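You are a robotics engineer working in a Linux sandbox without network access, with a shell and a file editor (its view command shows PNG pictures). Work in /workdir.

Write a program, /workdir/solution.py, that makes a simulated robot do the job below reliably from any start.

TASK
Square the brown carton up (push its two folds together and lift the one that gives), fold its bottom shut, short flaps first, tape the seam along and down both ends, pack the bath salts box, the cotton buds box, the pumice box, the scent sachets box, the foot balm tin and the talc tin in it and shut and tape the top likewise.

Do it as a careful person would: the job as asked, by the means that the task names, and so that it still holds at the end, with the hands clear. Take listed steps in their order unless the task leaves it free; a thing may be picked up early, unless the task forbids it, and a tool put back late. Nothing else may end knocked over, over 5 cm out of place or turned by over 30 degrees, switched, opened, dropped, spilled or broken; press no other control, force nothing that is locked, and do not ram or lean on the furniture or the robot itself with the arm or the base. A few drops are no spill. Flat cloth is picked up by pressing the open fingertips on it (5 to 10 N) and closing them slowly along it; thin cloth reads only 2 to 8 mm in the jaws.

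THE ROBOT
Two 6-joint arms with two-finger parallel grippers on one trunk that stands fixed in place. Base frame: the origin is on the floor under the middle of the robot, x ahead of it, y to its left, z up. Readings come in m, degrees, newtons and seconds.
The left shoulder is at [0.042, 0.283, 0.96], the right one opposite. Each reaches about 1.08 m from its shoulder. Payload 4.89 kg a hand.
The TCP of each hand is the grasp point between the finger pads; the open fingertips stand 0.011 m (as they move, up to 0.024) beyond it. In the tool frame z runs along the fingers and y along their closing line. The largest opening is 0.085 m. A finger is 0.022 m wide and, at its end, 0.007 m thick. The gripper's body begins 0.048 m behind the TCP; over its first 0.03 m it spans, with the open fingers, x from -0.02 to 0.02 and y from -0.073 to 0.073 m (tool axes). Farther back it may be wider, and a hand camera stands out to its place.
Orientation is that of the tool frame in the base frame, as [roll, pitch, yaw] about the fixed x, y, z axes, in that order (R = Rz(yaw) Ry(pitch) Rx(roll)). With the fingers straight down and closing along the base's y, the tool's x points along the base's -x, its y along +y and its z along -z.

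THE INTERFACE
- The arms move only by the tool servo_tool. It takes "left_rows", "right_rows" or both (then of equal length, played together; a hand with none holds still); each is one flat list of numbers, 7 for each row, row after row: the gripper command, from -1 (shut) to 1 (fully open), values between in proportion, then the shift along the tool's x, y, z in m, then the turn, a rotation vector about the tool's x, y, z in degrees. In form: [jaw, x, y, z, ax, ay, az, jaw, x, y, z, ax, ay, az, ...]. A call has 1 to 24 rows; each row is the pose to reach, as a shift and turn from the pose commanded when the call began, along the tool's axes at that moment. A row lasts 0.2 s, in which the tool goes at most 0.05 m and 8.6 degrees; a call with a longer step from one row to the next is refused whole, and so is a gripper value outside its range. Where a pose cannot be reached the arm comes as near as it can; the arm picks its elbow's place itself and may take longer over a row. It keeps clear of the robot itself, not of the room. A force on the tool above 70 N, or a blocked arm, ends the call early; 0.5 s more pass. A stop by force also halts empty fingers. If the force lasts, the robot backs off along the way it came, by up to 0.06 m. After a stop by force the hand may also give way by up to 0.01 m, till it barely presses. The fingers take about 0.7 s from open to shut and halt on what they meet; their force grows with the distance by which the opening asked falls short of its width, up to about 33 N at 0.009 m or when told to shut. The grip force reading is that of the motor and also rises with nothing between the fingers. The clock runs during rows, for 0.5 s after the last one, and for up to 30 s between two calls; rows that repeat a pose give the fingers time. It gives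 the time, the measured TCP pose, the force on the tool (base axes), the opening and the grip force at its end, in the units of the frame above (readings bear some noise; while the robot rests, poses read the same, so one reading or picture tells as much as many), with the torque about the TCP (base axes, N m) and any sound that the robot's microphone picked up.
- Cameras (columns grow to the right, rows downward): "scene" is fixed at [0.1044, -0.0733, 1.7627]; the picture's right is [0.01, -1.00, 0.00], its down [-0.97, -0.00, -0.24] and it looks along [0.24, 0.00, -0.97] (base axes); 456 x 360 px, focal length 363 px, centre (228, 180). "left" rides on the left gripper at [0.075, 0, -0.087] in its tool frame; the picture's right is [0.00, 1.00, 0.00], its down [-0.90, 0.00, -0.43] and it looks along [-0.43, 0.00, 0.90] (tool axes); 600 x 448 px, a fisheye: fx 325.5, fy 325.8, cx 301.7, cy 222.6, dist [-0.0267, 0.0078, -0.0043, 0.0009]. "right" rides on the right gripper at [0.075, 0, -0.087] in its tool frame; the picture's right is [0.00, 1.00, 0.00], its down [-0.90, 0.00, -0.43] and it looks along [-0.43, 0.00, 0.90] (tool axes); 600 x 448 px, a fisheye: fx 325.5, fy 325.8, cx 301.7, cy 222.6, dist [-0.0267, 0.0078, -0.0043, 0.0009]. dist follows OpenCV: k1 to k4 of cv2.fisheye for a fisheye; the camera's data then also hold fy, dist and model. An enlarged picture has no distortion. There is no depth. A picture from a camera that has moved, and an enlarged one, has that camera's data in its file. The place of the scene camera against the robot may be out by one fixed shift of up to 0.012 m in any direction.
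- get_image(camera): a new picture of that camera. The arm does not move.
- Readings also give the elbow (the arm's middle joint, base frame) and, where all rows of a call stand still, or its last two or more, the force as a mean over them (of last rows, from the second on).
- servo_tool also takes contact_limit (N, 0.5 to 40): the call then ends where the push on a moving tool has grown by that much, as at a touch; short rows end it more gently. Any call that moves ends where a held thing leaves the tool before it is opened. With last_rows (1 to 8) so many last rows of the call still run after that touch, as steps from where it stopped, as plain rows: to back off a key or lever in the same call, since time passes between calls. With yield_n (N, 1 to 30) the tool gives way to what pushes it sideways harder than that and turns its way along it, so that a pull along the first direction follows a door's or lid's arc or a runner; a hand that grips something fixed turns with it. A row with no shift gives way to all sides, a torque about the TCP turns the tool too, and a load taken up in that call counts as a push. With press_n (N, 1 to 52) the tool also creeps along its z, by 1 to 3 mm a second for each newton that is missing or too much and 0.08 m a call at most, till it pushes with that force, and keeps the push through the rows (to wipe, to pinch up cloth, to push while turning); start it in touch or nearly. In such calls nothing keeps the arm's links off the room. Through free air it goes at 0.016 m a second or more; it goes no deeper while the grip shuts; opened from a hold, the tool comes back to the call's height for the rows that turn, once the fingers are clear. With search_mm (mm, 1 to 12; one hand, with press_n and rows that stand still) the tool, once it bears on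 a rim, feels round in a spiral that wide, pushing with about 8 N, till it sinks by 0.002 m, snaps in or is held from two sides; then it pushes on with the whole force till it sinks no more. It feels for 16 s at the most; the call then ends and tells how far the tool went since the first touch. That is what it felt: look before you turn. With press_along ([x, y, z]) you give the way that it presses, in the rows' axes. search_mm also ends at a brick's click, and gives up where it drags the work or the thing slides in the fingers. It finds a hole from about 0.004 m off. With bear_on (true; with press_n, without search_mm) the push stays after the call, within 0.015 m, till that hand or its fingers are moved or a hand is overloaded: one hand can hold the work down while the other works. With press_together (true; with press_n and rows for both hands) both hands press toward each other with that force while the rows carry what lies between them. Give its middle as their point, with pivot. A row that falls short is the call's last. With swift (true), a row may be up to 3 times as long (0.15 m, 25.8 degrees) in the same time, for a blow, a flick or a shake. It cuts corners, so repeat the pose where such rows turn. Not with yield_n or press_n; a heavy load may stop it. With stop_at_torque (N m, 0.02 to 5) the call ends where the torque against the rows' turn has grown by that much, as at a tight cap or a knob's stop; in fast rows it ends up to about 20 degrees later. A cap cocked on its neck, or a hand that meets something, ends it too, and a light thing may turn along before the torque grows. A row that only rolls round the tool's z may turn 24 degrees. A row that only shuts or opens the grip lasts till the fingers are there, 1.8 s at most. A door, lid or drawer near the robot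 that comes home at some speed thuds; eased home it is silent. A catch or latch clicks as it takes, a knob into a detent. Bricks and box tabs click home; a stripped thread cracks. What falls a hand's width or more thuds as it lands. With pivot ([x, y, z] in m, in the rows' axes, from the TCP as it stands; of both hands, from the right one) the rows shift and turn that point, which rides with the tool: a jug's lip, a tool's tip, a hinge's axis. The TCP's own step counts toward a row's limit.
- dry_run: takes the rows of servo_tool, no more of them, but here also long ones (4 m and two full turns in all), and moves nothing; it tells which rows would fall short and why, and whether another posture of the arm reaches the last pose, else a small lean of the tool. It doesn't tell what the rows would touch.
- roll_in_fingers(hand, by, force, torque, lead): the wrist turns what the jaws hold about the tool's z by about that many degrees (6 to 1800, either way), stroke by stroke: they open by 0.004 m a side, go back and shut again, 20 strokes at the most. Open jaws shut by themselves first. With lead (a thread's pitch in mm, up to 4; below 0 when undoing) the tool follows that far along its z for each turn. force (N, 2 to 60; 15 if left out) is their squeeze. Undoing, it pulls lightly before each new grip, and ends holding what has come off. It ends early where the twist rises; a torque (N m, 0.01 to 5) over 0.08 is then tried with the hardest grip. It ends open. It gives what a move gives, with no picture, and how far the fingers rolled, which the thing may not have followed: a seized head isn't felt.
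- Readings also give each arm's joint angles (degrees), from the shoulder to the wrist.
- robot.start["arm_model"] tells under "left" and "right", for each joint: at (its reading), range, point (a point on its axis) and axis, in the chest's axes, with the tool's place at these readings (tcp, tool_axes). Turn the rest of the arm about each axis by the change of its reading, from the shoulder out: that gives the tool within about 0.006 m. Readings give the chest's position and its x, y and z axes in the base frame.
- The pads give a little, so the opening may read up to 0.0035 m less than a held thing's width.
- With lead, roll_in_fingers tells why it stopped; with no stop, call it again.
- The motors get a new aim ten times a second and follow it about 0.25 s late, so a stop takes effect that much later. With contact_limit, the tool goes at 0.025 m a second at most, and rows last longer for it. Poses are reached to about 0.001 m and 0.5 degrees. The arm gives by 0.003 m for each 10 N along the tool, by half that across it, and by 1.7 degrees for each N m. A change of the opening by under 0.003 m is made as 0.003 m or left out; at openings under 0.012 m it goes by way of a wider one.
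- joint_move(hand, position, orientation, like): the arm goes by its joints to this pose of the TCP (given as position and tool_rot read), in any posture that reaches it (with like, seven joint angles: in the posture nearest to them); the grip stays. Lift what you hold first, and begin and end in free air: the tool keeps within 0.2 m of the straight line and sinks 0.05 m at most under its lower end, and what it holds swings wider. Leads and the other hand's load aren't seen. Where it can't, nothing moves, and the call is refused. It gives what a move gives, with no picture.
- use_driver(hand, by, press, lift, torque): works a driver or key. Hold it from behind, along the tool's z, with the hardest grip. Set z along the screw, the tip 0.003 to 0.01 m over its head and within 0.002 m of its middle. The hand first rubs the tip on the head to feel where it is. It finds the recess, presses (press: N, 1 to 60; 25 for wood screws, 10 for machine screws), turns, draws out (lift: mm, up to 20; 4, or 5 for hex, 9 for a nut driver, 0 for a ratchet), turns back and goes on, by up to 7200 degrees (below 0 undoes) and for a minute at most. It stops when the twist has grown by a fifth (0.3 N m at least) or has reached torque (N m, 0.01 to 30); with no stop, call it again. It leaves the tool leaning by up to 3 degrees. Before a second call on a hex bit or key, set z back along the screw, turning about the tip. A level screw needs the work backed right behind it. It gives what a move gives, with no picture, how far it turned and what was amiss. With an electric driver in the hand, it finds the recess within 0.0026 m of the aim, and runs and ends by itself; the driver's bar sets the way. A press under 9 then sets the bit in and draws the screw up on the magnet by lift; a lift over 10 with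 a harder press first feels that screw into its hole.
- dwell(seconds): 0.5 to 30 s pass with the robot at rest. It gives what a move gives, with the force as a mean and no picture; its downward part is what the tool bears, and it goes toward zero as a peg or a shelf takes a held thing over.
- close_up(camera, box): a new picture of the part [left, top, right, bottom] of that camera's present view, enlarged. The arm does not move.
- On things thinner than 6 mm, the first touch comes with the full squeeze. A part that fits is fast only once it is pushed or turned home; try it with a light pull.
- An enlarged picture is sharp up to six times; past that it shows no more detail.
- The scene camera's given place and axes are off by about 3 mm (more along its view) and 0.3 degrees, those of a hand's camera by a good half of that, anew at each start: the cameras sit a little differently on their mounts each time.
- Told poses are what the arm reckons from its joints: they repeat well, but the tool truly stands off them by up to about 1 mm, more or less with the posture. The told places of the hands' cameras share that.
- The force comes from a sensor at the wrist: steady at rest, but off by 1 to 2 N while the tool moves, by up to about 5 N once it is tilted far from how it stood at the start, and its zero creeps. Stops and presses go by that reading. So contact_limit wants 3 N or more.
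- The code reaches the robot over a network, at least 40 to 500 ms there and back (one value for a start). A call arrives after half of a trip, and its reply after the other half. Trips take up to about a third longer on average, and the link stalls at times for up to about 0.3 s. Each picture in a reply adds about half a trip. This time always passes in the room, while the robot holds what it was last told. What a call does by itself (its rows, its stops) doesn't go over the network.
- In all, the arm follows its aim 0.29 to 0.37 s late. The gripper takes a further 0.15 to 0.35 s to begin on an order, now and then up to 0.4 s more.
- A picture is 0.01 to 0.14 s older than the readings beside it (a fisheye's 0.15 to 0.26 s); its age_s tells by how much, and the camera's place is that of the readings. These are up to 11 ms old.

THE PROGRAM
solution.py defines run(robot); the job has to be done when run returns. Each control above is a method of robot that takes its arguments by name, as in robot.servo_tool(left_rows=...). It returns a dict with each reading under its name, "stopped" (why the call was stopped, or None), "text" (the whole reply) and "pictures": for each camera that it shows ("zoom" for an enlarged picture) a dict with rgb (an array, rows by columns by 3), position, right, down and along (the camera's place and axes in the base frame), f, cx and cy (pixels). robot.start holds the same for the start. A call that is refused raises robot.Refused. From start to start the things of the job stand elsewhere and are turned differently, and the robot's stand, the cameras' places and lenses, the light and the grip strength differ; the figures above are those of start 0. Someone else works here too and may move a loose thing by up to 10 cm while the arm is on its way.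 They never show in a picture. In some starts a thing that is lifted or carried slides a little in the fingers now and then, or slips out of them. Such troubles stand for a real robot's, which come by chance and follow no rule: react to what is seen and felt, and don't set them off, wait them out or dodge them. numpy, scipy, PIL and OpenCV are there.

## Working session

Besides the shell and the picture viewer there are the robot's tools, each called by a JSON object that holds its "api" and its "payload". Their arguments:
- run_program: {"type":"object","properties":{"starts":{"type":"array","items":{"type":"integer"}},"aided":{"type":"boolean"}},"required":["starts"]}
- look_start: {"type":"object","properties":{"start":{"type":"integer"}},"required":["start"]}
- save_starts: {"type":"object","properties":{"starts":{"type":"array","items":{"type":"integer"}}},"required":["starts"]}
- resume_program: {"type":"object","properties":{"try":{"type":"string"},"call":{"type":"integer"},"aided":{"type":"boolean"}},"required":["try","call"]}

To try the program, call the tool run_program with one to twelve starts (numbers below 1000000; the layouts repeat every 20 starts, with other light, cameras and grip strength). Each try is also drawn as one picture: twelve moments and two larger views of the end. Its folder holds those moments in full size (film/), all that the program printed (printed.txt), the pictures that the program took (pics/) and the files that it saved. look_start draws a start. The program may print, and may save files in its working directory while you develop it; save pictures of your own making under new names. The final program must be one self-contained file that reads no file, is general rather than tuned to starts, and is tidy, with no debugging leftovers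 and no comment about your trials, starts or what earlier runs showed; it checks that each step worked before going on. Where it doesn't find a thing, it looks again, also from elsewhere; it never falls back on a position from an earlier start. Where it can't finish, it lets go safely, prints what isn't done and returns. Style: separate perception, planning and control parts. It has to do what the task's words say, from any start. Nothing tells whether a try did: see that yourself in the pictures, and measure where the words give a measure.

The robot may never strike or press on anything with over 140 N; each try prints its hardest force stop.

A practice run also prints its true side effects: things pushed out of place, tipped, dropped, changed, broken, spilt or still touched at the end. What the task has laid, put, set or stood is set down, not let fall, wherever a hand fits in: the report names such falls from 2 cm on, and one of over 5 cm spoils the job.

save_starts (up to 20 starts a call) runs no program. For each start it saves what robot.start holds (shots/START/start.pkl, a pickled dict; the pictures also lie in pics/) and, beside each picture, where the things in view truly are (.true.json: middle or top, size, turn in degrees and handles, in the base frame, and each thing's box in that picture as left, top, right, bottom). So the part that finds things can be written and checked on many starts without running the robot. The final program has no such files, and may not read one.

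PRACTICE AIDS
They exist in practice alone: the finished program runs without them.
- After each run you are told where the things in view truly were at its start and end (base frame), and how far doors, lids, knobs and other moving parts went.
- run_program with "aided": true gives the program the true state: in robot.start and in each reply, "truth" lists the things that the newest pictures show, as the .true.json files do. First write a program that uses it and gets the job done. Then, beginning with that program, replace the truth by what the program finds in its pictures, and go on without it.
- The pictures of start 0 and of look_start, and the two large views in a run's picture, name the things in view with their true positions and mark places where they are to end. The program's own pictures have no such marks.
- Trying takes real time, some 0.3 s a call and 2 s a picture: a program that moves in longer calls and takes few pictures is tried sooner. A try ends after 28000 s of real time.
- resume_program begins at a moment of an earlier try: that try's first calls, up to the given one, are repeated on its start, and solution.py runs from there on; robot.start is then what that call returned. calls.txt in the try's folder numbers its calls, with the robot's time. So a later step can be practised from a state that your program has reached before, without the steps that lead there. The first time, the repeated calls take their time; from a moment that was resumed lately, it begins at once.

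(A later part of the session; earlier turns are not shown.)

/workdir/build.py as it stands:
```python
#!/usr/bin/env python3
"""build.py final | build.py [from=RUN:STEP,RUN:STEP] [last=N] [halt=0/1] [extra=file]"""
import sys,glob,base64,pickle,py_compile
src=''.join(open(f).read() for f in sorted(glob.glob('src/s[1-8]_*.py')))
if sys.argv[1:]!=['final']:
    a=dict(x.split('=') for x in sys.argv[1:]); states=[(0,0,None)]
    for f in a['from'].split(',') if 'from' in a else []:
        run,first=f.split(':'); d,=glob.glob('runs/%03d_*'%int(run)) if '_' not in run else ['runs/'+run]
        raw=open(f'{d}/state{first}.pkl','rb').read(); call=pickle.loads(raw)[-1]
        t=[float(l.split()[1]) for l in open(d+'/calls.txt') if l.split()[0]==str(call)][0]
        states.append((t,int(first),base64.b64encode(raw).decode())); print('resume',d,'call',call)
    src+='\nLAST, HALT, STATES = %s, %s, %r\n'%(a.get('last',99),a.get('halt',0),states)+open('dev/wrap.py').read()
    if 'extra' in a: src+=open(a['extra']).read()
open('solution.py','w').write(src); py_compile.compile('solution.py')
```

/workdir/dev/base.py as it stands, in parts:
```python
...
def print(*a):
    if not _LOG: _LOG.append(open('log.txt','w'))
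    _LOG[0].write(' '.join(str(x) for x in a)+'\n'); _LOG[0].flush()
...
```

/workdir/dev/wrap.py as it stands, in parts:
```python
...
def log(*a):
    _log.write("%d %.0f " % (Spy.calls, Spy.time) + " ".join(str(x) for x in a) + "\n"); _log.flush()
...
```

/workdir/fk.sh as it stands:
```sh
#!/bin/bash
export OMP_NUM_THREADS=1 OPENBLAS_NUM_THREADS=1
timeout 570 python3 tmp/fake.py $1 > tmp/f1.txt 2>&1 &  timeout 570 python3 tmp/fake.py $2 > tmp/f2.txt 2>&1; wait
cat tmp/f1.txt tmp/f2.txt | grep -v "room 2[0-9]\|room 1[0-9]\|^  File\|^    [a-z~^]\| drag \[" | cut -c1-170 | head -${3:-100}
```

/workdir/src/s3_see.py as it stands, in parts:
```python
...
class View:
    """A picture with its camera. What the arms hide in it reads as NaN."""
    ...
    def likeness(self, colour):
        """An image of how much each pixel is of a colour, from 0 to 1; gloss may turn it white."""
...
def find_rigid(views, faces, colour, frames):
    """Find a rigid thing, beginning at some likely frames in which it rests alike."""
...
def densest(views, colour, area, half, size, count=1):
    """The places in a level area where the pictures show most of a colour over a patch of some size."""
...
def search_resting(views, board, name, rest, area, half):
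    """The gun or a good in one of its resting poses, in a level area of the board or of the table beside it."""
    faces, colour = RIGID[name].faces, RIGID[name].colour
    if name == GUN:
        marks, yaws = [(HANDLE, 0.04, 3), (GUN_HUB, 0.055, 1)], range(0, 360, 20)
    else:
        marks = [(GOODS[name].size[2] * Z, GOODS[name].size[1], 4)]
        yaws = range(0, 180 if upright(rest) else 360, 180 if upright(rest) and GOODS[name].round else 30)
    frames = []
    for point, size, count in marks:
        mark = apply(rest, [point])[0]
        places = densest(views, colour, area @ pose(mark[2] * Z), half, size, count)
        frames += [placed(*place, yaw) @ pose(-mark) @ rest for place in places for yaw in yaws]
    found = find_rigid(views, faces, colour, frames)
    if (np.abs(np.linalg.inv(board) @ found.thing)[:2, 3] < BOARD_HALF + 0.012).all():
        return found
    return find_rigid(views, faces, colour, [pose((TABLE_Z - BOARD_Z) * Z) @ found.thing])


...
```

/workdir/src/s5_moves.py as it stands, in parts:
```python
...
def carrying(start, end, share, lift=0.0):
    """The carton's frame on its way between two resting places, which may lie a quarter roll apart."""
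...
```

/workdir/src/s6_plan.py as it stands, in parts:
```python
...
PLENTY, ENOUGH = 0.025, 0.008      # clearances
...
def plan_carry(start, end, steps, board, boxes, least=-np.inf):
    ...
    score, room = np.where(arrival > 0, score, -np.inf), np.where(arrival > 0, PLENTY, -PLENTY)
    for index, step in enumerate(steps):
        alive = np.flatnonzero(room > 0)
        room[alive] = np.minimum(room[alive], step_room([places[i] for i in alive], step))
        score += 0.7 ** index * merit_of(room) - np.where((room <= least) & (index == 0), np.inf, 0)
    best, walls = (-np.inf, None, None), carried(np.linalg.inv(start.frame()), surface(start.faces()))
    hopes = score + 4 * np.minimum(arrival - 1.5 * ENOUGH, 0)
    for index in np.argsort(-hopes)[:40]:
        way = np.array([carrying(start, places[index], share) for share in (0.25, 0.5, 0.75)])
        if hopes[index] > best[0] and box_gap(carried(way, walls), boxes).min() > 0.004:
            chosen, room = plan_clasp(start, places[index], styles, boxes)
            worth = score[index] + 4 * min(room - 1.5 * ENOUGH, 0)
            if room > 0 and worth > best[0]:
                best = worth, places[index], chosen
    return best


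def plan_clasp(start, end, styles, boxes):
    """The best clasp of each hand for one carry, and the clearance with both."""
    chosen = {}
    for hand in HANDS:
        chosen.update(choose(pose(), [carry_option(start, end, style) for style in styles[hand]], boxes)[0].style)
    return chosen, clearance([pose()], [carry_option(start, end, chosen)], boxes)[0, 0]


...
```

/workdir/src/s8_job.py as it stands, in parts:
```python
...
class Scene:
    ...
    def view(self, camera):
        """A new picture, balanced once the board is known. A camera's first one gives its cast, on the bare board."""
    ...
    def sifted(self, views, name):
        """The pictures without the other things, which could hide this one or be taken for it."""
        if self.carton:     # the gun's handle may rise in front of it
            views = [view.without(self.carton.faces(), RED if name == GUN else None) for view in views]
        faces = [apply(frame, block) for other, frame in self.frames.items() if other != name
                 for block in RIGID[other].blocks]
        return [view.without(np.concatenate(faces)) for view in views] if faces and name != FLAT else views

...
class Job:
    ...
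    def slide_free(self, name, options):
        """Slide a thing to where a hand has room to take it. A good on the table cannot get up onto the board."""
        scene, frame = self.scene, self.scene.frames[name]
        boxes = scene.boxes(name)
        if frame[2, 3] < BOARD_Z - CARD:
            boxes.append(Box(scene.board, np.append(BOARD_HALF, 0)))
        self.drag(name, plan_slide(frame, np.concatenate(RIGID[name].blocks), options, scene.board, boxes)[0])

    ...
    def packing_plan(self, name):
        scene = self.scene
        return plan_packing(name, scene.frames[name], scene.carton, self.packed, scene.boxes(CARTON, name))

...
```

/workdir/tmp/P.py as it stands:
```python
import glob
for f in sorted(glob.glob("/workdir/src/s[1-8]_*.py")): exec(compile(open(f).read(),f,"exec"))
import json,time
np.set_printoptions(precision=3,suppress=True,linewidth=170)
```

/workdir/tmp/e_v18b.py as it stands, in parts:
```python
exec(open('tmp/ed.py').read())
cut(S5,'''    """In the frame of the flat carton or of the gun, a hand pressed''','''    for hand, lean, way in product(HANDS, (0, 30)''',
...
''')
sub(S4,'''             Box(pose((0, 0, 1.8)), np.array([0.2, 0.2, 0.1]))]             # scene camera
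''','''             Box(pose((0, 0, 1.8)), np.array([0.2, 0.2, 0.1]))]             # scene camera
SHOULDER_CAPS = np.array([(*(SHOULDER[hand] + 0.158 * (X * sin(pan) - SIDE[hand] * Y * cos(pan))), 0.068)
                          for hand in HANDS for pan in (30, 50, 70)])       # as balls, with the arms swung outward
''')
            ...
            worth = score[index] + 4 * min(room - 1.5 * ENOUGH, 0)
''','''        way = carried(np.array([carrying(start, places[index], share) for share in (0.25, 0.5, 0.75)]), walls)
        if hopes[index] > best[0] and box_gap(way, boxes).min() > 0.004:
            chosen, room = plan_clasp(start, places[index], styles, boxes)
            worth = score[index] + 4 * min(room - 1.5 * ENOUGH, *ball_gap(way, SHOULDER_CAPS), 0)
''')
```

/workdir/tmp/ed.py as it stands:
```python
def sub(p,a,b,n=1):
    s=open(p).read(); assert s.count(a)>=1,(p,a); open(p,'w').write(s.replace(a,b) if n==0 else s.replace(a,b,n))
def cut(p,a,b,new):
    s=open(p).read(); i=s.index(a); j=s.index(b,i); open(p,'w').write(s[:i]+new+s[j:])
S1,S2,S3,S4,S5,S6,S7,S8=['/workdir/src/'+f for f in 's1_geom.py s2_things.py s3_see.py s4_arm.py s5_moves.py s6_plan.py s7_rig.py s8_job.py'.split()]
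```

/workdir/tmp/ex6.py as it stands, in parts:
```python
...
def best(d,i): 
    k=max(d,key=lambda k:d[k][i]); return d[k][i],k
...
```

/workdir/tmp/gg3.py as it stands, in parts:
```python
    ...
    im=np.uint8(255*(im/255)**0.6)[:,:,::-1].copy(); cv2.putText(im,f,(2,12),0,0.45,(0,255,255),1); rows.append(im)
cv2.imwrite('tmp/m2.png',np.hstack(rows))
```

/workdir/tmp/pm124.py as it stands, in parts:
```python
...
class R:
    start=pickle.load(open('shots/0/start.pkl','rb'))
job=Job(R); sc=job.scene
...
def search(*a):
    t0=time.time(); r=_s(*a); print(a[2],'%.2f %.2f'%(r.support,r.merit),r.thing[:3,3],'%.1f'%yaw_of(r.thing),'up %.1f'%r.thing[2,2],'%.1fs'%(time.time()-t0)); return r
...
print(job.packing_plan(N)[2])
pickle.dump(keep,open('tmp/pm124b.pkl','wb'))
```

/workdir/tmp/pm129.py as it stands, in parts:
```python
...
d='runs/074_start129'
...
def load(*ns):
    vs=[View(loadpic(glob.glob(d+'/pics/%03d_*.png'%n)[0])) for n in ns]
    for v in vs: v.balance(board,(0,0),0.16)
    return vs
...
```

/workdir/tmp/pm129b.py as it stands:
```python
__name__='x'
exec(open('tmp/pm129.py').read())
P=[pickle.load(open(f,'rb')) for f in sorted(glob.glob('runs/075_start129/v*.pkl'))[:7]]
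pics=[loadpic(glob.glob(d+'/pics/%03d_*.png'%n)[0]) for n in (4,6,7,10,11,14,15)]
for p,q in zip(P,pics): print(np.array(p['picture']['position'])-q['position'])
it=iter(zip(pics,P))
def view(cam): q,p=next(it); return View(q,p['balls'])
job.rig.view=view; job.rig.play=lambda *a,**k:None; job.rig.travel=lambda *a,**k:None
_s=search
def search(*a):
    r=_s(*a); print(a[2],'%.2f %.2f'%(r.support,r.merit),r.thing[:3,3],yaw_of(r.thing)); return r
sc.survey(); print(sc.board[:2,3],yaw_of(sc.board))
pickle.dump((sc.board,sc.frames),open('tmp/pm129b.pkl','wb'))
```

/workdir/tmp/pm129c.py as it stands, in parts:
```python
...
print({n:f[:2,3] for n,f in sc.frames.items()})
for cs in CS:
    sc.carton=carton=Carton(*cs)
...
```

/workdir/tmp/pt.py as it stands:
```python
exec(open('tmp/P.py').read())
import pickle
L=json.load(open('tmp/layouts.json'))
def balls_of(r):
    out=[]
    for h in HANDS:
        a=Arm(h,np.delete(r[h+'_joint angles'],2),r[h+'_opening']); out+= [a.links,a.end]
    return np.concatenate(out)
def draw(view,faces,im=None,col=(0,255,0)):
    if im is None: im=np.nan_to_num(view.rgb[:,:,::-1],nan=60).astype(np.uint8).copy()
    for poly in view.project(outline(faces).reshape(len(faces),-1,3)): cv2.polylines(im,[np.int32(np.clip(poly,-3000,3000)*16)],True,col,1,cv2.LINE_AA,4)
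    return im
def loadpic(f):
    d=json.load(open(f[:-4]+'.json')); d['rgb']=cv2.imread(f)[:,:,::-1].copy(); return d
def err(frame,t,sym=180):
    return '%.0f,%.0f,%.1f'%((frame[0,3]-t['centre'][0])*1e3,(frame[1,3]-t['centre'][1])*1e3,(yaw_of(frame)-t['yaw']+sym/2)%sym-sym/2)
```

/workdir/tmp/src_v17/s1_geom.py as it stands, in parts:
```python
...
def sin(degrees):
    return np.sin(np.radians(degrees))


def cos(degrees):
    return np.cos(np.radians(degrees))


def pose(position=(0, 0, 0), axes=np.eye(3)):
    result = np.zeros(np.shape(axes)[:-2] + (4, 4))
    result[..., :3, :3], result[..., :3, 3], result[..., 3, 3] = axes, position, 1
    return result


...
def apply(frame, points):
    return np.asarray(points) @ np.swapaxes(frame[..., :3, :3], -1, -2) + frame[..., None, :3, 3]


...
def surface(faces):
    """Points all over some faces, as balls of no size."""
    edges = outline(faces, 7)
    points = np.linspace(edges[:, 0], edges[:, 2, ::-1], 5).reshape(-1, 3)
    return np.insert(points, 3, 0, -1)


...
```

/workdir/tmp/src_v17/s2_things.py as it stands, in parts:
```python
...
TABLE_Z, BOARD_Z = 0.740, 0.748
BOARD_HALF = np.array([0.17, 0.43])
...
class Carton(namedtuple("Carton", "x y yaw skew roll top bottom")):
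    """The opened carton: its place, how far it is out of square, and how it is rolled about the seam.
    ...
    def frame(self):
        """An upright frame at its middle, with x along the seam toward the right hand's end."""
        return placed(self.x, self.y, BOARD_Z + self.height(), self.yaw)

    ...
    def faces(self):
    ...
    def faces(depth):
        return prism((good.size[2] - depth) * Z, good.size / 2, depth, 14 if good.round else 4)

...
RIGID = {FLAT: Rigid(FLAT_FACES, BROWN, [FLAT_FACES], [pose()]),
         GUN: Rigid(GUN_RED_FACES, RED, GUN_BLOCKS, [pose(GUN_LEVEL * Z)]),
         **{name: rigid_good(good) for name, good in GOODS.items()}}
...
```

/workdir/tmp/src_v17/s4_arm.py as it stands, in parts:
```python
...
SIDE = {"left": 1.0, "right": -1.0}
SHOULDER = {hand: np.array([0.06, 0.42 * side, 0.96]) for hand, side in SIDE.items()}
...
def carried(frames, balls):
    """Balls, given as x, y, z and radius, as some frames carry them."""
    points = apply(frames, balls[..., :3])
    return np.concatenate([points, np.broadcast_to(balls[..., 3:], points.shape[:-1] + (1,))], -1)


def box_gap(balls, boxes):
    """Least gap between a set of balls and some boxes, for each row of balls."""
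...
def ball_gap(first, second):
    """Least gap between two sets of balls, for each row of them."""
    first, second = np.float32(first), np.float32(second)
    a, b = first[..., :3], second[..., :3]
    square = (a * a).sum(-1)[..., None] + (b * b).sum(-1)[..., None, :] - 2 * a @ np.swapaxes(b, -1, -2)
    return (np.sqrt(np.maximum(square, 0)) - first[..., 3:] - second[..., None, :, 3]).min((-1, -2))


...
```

```bash
cd /workdir && cat > tmp/e_v18c.py <<'E'
exec(open('tmp/ed.py').read())
sub(S4,'''# scene camera
''','''# scene camera
SHOULDER_CAPS = np.array([(*(SHOULDER[hand] + 0.158 * (X * sin(pan) - SIDE[hand] * Y * cos(pan))), 0.068)
                          for hand in HANDS for pan in (30, 50, 70)])       # as balls, with the arms swung outward
''')
sub(S6,'''        way = np.array([carrying(start, places[index], share) for share in (0.25, 0.5, 0.75)])
        if hopes[index] > best[0] and box_gap(carried(way, walls), boxes).min() > 0.004:
            chosen, room = plan_clasp(start, places[index], styles, boxes)
            worth = score[index] + 4 * min(room - 1.5 * ENOUGH, 0)
''','''        way = carried(np.array([carrying(start, places[index], share) for share in (0.25, 0.5, 0.75)]), walls)
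        if hopes[index] > best[0] and box_gap(way, boxes).min() > 0.004:
            chosen, room = plan_clasp(start, places[index], styles, boxes)
            worth = score[index] + 4 * min(room - 1.5 * ENOUGH, *ball_gap(way, SHOULDER_CAPS), 0)
''')
E
python3 tmp/e_v18c.py; sed -i 's/^for cs in CS:/for cs in CS[:1]:/' tmp/pm129c.py; python3 tmp/pm129c.py 2>&1 | grep -v "^\[\[\|^ \[" | cut -c1-330 | sed -n 4,5p
cat > tmp/caps.py <<'E'
exec(open('tmp/pt.py').read())
import re
out=[]
for f in sorted(glob.glob('runs/0[4-7]*/log.txt')):
    c=None
    for l in open(f):
        m=re.search(r'find_carton sup ([\d.]+) merit \S+ \[ *(\S+) +(\S+?) *\] yaw (\S+) skew (\S+) roll (\S+) \[ *(\d+) +(\d+)\] \[ *(\d+) +(\d+)\]',l)
        if m and float(m[1])>0.7: c=Carton(float(m[2])/1e3,float(m[3])/1e3,float(m[4]),float(m[5]),int(m[6]),(int(m[7]),int(m[8])),(int(m[9]),int(m[10])))
        m=re.search(r'plan_carry (\S+) \[ *(\S+) +(\S+?) *\] (\S+) roll (\S+)',l)
        if m and c:
            e=c._replace(x=float(m[2])/1e3,y=float(m[3])/1e3,yaw=float(m[4]),roll=int(m[5]))
            if abs(e.roll-c.roll)>90: continue
            walls=carried(np.linalg.inv(c.frame()), surface(c.faces()))
            way=carried(np.array([carrying(c,e,s) for s in (0.25,0.5,0.75)]),walls)
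            out.append((round(float(ball_gap(way,SHOULDER_CAPS).min())*1e3),f.split('/')[1],np.round(c[:3],2).tolist(),c.roll,np.round(e[:3],2).tolist(),e.roll))
out.sort(); print(len(out))
for o in out[:14]: print(o)
c=Carton(0.3648,0.3407,268.5,25,-90,(0,0),(0,0)); e=c._replace(x=0.363,y=0.326,yaw=-90.3,roll=-180)
walls=carried(np.linalg.inv(c.frame()), surface(c.faces()))
print(ball_gap(carried(np.array([carrying(c,e,s) for s in (0.25,0.5,0.75)]),walls),SHOULDER_CAPS))
E
python3 tmp/caps.py
```

```text
0.06925629772664739 Carton(x=np.float64(0.45319567326621746), y=np.float64(0.32530196628872265), yaw=np.float64(-90.33003732974107), skew=np.float64(25.195100344145114), roll=-180, top=(0, 0), bottom=(0, 0)) {'left': Clasp(roll=15.0, lean=28, camera=1, bend=1), 'right': Clasp(roll=30.0, lean=48, camera=-1, bend=1)} 13.2066044807
80
394
(-26, '050_start52', [0.37, 0.28, 268.9], -90, [0.37, 0.27, -90.0], -180)
(-16, '048_start13', [0.37, 0.19, 269.6], -90, [0.36, 0.18, -89.0], -180)
(-16, '055_start73', [0.37, 0.19, 271.0], -90, [0.36, 0.18, -90.0], -180)
(-15, '072_start113', [0.37, 0.18, 269.8], -90, [0.36, 0.18, -90.0], -180)
(-14, '054_start53', [0.37, 0.18, 269.6], -90, [0.36, 0.18, -90.0], -180)
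(-11, '044_start33', [0.37, 0.18, 270.5], -90, [0.39, 0.18, -80.0], -180)
(-8, '048_start12', [0.39, 0.23, 269.9], -90, [0.4, 0.23, -90.0], -180)
(-7, '044_start32', [0.39, 0.24, 269.8], -90, [0.4, 0.23, -90.0], -180)
(-7, '055_start72', [0.39, 0.24, 269.0], -90, [0.41, 0.23, -90.0], -180)
(9, '056_start80', [0.39, 0.14, 269.5], -90, [0.37, 0.14, -90.0], -180)
(12, '043_start0', [0.39, 0.16, 269.6], -90, [0.4, 0.18, -90.0], -180)
(17, '043_start5', [0.43, 0.25, 269.2], -90, [0.42, 0.23, -90.0], -180)
(32, '056_start60', [0.39, 0.15, 269.4], -90, [0.4, 0.13, -110.0], -180)
(35, '044_start29', [0.44, 0.32, 269.6], -90, [0.45, 0.33, -90.0], -180)
[-0.001 -0.033 -0.02 ]
```

```bash
cd /workdir && python3 - <<'E'
import pickle
s=list(pickle.load(open('tmp/pm124.pkl','rb'))); s[-1]=235
pickle.dump(tuple(s),open('runs/074_start124/state10.pkl','wb'))
E
./build.py from=074_start124:10 last=11
```

```text
resume runs/074_start124 call 235
```

{"api": "resume_program", "payload": {"try": "074_start124", "call": 235}}

```text
start 124: the program ran to its end; ended at 867 s after 79 calls; force stops 0; side effects: none; picture: runs/076_start124/film.png
truly, at the start (base frame, m): bath salts box middle [0.421, -0.182, 0.766], turned -122.0 degrees; brown carton inside top [0.5, 0.26, 0.826], turned -90.0 degrees; cotton buds box middle [0.66, -0.063, 0.764], turned -90.0 degrees; pumice box middle [0.752, -0.21, 0.759], turned 4.0 degrees; scent sachets box middle [0.575, -0.073, 0.763], turned -54.0 degrees; foot balm tin middle [0.536, -0.159, 0.763], turned 0.0 degrees; talc tin middle [0.421, -0.085, 0.767], turned -34.0 degrees; brown carton left wall middle [0.545, 0.295, 0.756], turned to 2.0 degrees (shut 90.0, open 0.0); brown carton left top flap middle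 [0.63, 0.295, 0.756], turned to 0.0 degrees (shut 90.0, open 0.0); brown carton right top flap middle [0.63, 0.075, 0.752], turned to -0.0 degrees (shut 90.0, open 0.0); brown carton right wall middle [0.545, 0.075, 0.752], turned to 2.0 degrees (shut 90.0, open 0.0); red tape gun middle [0.557, 0.522, 0.777], turned -2.0 degrees; brown carton front top flap middle [0.634, 0.26, 0.75], turned to 0.0 degrees (shut 90.0, open 0.0); brown carton left bottom flap middle [0.46, 0.295, 0.756], turned to 0.0 degrees (shut 90.0, open 0.0); brown carton back wall middle [0.545, 0.11, 0.759], turned to 178.0 degrees (shut 90.0, open 0.0); brown carton back top flap middle [0.634, 0.11, 0.759], turned to 0.0 degrees (shut 90.0, open 0.0)
truly, at the end (base frame, m): brown carton middle [0.569, 0.17, 0.8], turned -111.0 degrees; bath salts box middle [0.522, 0.26, 0.773], turned 70.0 degrees; brown carton inside top [0.497, 0.197, 0.756], turned -111.0 degrees; cotton buds box middle [0.473, 0.126, 0.771], turned -110.0 degrees; pumice box middle [0.52, 0.264, 0.805], turned 70.0 degrees; scent sachets box middle [0.472, 0.13, 0.802], turned -110.0 degrees; foot balm tin middle [0.536, -0.159, 0.763], turned 0.0 degrees; talc tin middle [0.421, -0.085, 0.767], turned -34.0 degrees; brown carton right top flap middle [0.457, 0.09, 0.885], turned to -0.0 degrees (shut 90.0, open 0.0); brown carton back top flap middle [0.424, 0.22, 0.889], turned to 0.9 degrees (shut 90.0, open 0.0); brown carton front top flap middle [0.569, 0.17, 0.889], turned to -0.0 degrees (shut 90.0, open 0.0); brown carton right wall middle [0.457, 0.09, 0.8], turned to 88.1 degrees (shut 90.0, open 0.0); brown carton left top flap middle [0.536, 0.3, 0.885], turned to 0.0 degrees (shut 90.0, open 0.0);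 brown carton back wall middle [0.424, 0.22, 0.8], turned to 91.9 degrees (shut 90.0, open 0.0); brown carton right bottom flap middle [0.469, 0.127, 0.754], turned to 89.9 degrees (shut 90.0, open 0.0); brown carton back bottom flap middle [0.46, 0.206, 0.75], turned to 90.2 degrees (shut 90.0, open 0.0)
truly, parts that move: brown carton left wall turns from 90 (shut) to 0 (open) degrees: 2 at the start, 2 to 126.8 on the way, 88.1 at the end; brown carton left top flap turns from 90 (shut) to 0 (open) degrees: 0 at the start, 0 to 0 on the way, 0 at the end; brown carton right top flap turns from 90 (shut) to 0 (open) degrees: -0 at the start, -0 to -0 on the way, -0 at the end; brown carton right wall turns from 90 (shut) to 0 (open) degrees: 2 at the start, 2 to 126.8 on the way, 88.1 at the end; brown carton front top flap turns from 90 (shut) to 0 (open) degrees: 0 at the start, -4.3 to 0.8 on the way, -0 at the end; brown carton left bottom flap turns from 90 (shut) to 0 (open) degrees: 0 at the start, 0 to 137.7 on the way, 89.9 at the end; brown carton back wall turns from 90 (shut) to 0 (open) degrees: 178 at the start, 53.2 to 178 on the way, 91.9 at the end; brown carton back top flap turns from 90 (shut) to 0 (open) degrees: 0 at the start, 0 to 1.8 on the way, 0.9 at the end
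```

```bash
cd /workdir && grep -v "MSG" runs/076_start124/log.txt | cut -c1-170 | head -40
```

```text
238 684 find_carton sup 0.82 merit 3.62 [496.8 197. ] yaw -109.9 skew 0.0 roll 0 [0 0] [90 90] moved [1.1 0.9] |   (0.1s)
238 684 === STEP 10
238 684 plan_packing pumice box ['right'] room 10 lean 24 (0.1s)
240 690 near sup 0.17 pumice box [ 763.9 -217.2] 0.7
244 697 near sup 0.31 pumice box [ 762.6 -218.7] -0.3
244 697 search sup 0.53 merit 0.36 up 0.00 pumice box [ 839.3 -187.5] -167.3 (1.3s)
250 706 near sup 0.29 pumice box [ 760.8 -194.5] 2.4
250 706 search sup 0.34 merit 0.02 up 0.00 pumice box [574.3 654.9] 1.6 (1.8s)
255 721 near sup 0.00 pumice box [ 746.4 -208.7] 4.5
255 721 search sup 0.50 merit 0.23 up 1.00 pumice box [ 887.7 -142.4] 117.9 (1.3s)
261 730 near sup 0.31 pumice box [ 767. -208.] 1.4
261 730 search sup 0.94 merit 1.06 up 1.00 pumice box [ 846.6 -194.9] 177.8 (1.8s)
265 741 near sup 0.21 pumice box [ 752.7 -221.5] 0.8
265 741 search sup 0.96 merit 1.19 up 1.00 pumice box [ 843.8 -192.3] -0.4 (1.3s)
265 741 plan_packing pumice box ['right'] room -2 lean 36 (0.1s)
267 747 pack_one/take_good/slide_free/drag r z801 e0.6 F[-2.9 -0.4  0. ] T[ 0.6 -3.7 -1.8] o19.6 g0
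268 749 pack_one/take_good/slide_free/drag r z794 e0.0 F[-2.4 -0.1  1.4] T[-0.1 -3.  -1.6] o19.6 g0
269 752 pack_one/take_good/slide_free/drag bear z794 F[-3.3  0.5  4.4] T[-0.1 -2.8 -1.5]
270 758 pack_one/take_good/slide_free/drag r z794 e1.4 F[ 0.8 -1.   3.9] T[ 0.4 -3.3 -1.3] o20.1 g2
271 760 pack_one/take_good/slide_free/drag/back_off r z832 e2.7 F[-2.5 -0.1 -0.7] T[ 0.8 -3.1 -1.8] o24.8 g0
275 766 near sup 0.27 pumice box [ 726.8 -192.4] 0.3
275 766 search sup 0.92 merit 1.08 up 1.00 pumice box [ 759.7 -192.4] 0.3 (0.3s)
275 766 plan_packing pumice box ['right'] room 0 lean 24 (0.1s)
277 771 near sup 0.89 pumice box [ 760.8 -193.1] -0.4
278 773 pack_one/take_good r z797 e0.4 F[-1.7  0.3 -0.8] T[ 0.  -2.6  0. ] o53.2 g0
279 775 pack_one/take_good r z768 e0.4 F[-1.6  0.1  0. ] T[ 0.2 -2.2  0. ] o53.2 g0
280 777 pack_one/take_good/grip r z768 e0.3 F[-1.2 -0.2  0.1] T[ 0.6 -1.8  0.3] o43.5 g11
281 779 pack_one/take_good r z838 e0.1 F[-1.7  0.3 -1.8] T[-0.2 -2.9 -0.1] o43.5 g10
286 790 find_carton sup 0.82 merit 3.24 [495.1 195.9] yaw -110.7 skew 0.0 roll 0 [0 0] [90 90] moved [-1.7 -1.1] |   (0.1s)
286 790 find_carton sup 0.84 merit 3.35 [495.3 196. ] yaw -111.1 skew 0.0 roll 0 [0 0] [90 90] moved [-1.5 -1. ] |   (0.7s)
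287 792 pack_one r z990 e0.4 F[-2.3  0.  -1. ] T[ 0.4 -3.2 -0.9] o43.5 g11
289 801 pack_one r z829 e0.3 F[-2.7  0.2 -0.7] T[ 0.1 -3.6 -1.3] o43.5 g11
290 803 pack_one r z828 e0.7 F[-2.2 -0.3 -0.9] T[ 0.5 -3.  -1. ] o43.5 g11
291 805 pack_one/put_down r z819 e0.0 F[-3.   0.5  0.3] T[-0.3 -4.5 -1.4] o43.5 g11
292 807 pack_one/put_down/let_go/grip r z819 e0.0 F[-2.9  0.5 -0.3] T[-0.6 -4.1 -1.3] o52.9 g0
293 809 pack_one/put_down r z978 e0.3 F[-2.1  0.3 -0.4] T[-0.1 -2.9 -1.1] o52.9 g0
293 809 === STEP 11
293 809 plan_packing scent sachets box ['right'] room 10 lean -24 (0.1s)
298 829 near sup 0.81 scent sachets box [576.  -74.8] 125.0
299 831 pack_one/take_good r z808 e0.7 F[ 1.7  0.6 -0.5] T[-0.9  1.8 -0.7] o67.7 g0
```

View /workdir/runs/076_start124/film.png

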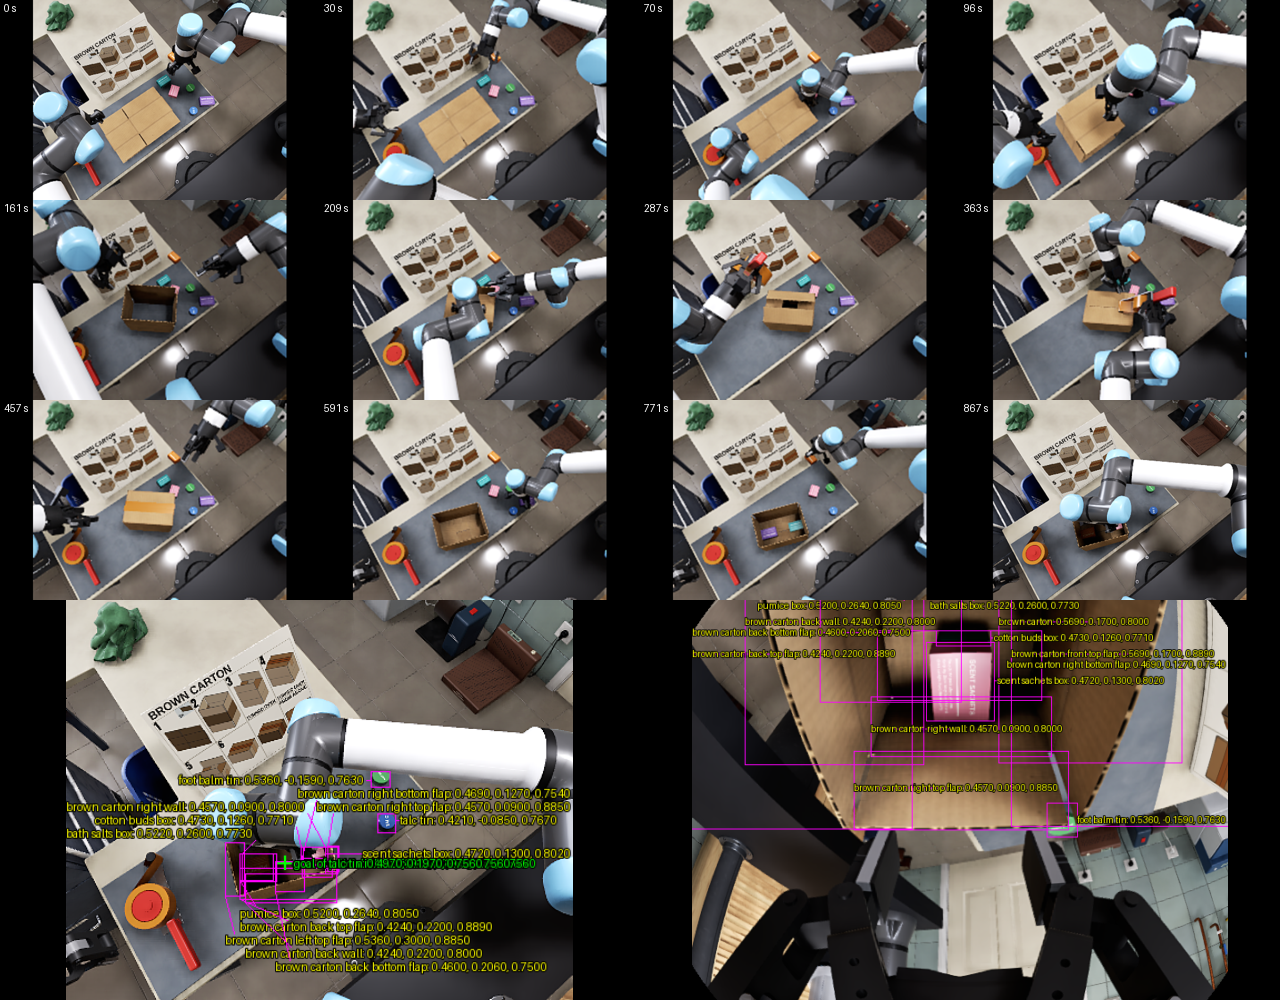

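```bash
cd /workdir && python3 - <<'E'
exec(open('tmp/ed.py').read())
sub(S8,"np.append(BOARD_HALF, 0)","np.append(BOARD_HALF, 0.015)")
E
cat > tmp/pm124c.py <<'E'
exec(open('tmp/pt.py').read())
class R:
    start=pickle.load(open('shots/0/start.pkl','rb'))
job=Job(R); sc=job.scene
sc.board,sc.frames,c,_,g,job.packed,_=pickle.load(open('tmp/pm124.pkl','rb')); sc.carton=Carton(*c); sc.places=g[3]
N='pumice box'
fs=sorted(glob.glob('runs/076_start124/v*.pkl')); print([f[-8:-4] for f in fs])
def V(n):
    p=pickle.load(open('runs/076_start124/v%04d.pkl'%n,'rb')); job.rig.view=lambda cam: View(p['picture'],p['balls']); return sc.view('right')
V(238); vs=sc.sifted([V(242),V(244)],N)
last=sc.frames[N]; area=pose((*last[:2,3],BOARD_Z))
print(densest(vs,RIGID[N].colour,area@pose(0.028*Z),(0.13,0.13),0.044,8))
r=search_resting(vs,sc.board,N,pose(),area,(0.13,0.13)); print(r.support,r.merit,r.thing[:3,3])
keep=pickle.load(open('tmp/pm124b.pkl','rb'))
for dz in (0,0.008):
    r2=find_rigid(vs,RIGID[N].faces,RIGID[N].colour,[pose(dz*Z)@keep]); print(r2.support,r2.merit,r2.thing[:3,3])
cv2.imwrite('tmp/m2.png',np.vstack([np.hstack([draw(v,apply(r.thing,RIGID[N].faces)) for v in vs]),np.hstack([np.uint8(np.nan_to_num(v.likeness(RIGID[N].colour._replace(glossy=False)))*255)[...,None].repeat(3,-1) for v in vs])]))
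sc.frames[N]=keep
def drag(name,shift):
    sc.frames[N]=keep@pose(shift); print('shift',shift,job.packing_plan(N)[2])
job.drag=drag; job.slide_free(N,[job.packing_plan(N)[0]])
E
python3 tmp/pm124c.py
```

```text
['0237', '0238', '0240', '0242', '0244', '0246', '0247', '0249', '0250', '0253', '0255', '0257', '0258', '0260', '0261', '0263', '0265', '0273', '0275', '0277', '0284', '0285', '0286', '0298', '0305', '0306', '0307']
[array([ 0.827, -0.104,  0.776]), array([ 0.849, -0.104,  0.776]), array([ 0.805, -0.104,  0.776]), array([ 0.805, -0.195,  0.776]), array([ 0.846, -0.225,  0.776]), array([ 0.853, -0.203,  0.776]), array([ 0.824, -0.225,  0.776]), array([ 0.783, -0.192,  0.776])]
0.33174205133875173 0.012407455313667104 [ 0.811 -0.105  0.74 ]
0.9116841888628878 1.1814486014513355 [ 0.844 -0.193  0.74 ]
0.7151444866741647 0.7697429390098334 [ 0.841 -0.194  0.748]
shift [-0.08 -0.01 -0.  ] 0.007
```

View /workdir/tmp/m2.png

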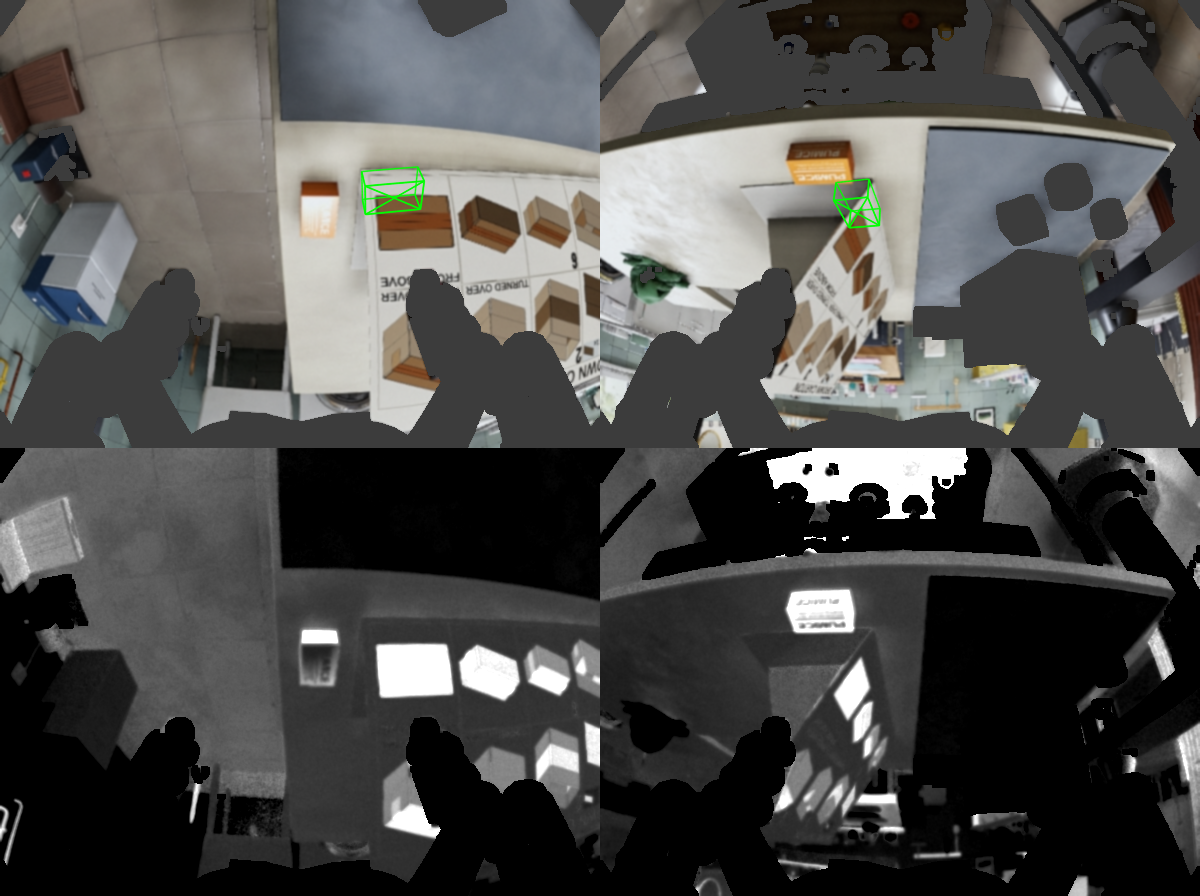

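```bash
cd /workdir && python3 - <<'E'
exec(open('tmp/ed.py').read())
sub(S3,"GOODS[name].size[1], 4)]","GOODS[name].size[1], 8)]")
E
python3 tmp/pm124c.py | tail -4; python3 tmp/pm129b.py 2>&1 | tail -22 | cut -c1-150
```

```text
0.91129008932355 1.175475268118003 [ 0.844 -0.193  0.74 ]
0.9116841888628878 1.1814486014513355 [ 0.844 -0.193  0.74 ]
0.7151444866741647 0.7697429390098334 [ 0.841 -0.194  0.748]
shift [-0.08 -0.01 -0.  ] 0.007
board [0.453 0.245] -0.3300373297410816
[0. 0. 0.]
[ 0.001  0.    -0.001]
[-0.001 -0.001 -0.   ]
[0.    0.001 0.   ]
[ 0. -0.  0.]
[-0.435 -0.276 -0.109]
[ 0.184 -0.246 -0.053]
flat carton 0.83 6.43 [0.444 0.237 0.748] 90.25367843423805
tape gun 0.85 4.17 [0.457 0.571 0.777] -2.4364822386062044
bath salts box 0.85 1.55 [ 0.594 -0.139  0.748] 86.59688108878426
cotton buds box 0.84 1.30 [0.551 0.017 0.748] 13.684740800721308
pumice box 0.85 1.13 [ 0.504 -0.123  0.748] 129.637449278534
scent sachets box 0.92 1.21 [0.456 0.004 0.748] 98.00679395893533
foot balm tin 0.84 1.12 [ 0.366 -0.15   0.748] 4.7467409826386415
talc tin 0.97 1.16 [ 0.294 -0.067  0.748] 2.516499285001412
[0.453 0.245] -0.29453728317550204
```

```bash
cd /workdir && ./fk.sh "12 4" "13 9" 40; ./build.py final; awk 'length>120' solution.py; python3 -m pyflakes solution.py 2>&1 | head; cp solution.py tmp/solution_v18_final.py; rm -rf tmp/src_v18; cp -r src tmp/src_v18
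```

```text
start 12
    585   79 pack cotton buds box ['right'] room 2 lean -24
12 sim 837 s, 284 calls, cpu 99 s; gun lean 0
start 4
4 sim 827 s, 273 calls, cpu 99 s; gun lean 0
start 13
    196   28 take_gun room 6 [0] {'left': 1}
    376   64 pack bath salts box ['right'] room 7 lean 24
    454   68 pack pumice box ['right'] room 9 lean 36
    695   84 take_gun room 6 [0] {'left': 1}
13 sim 828 s, 282 calls, cpu 91 s; gun lean 0
start 9
    577   80 pack bath salts box ['right'] room 3 lean -24
9 sim 869 s, 290 calls, cpu 108 s; gun lean 0
python3.13: No module named pyflakes
```

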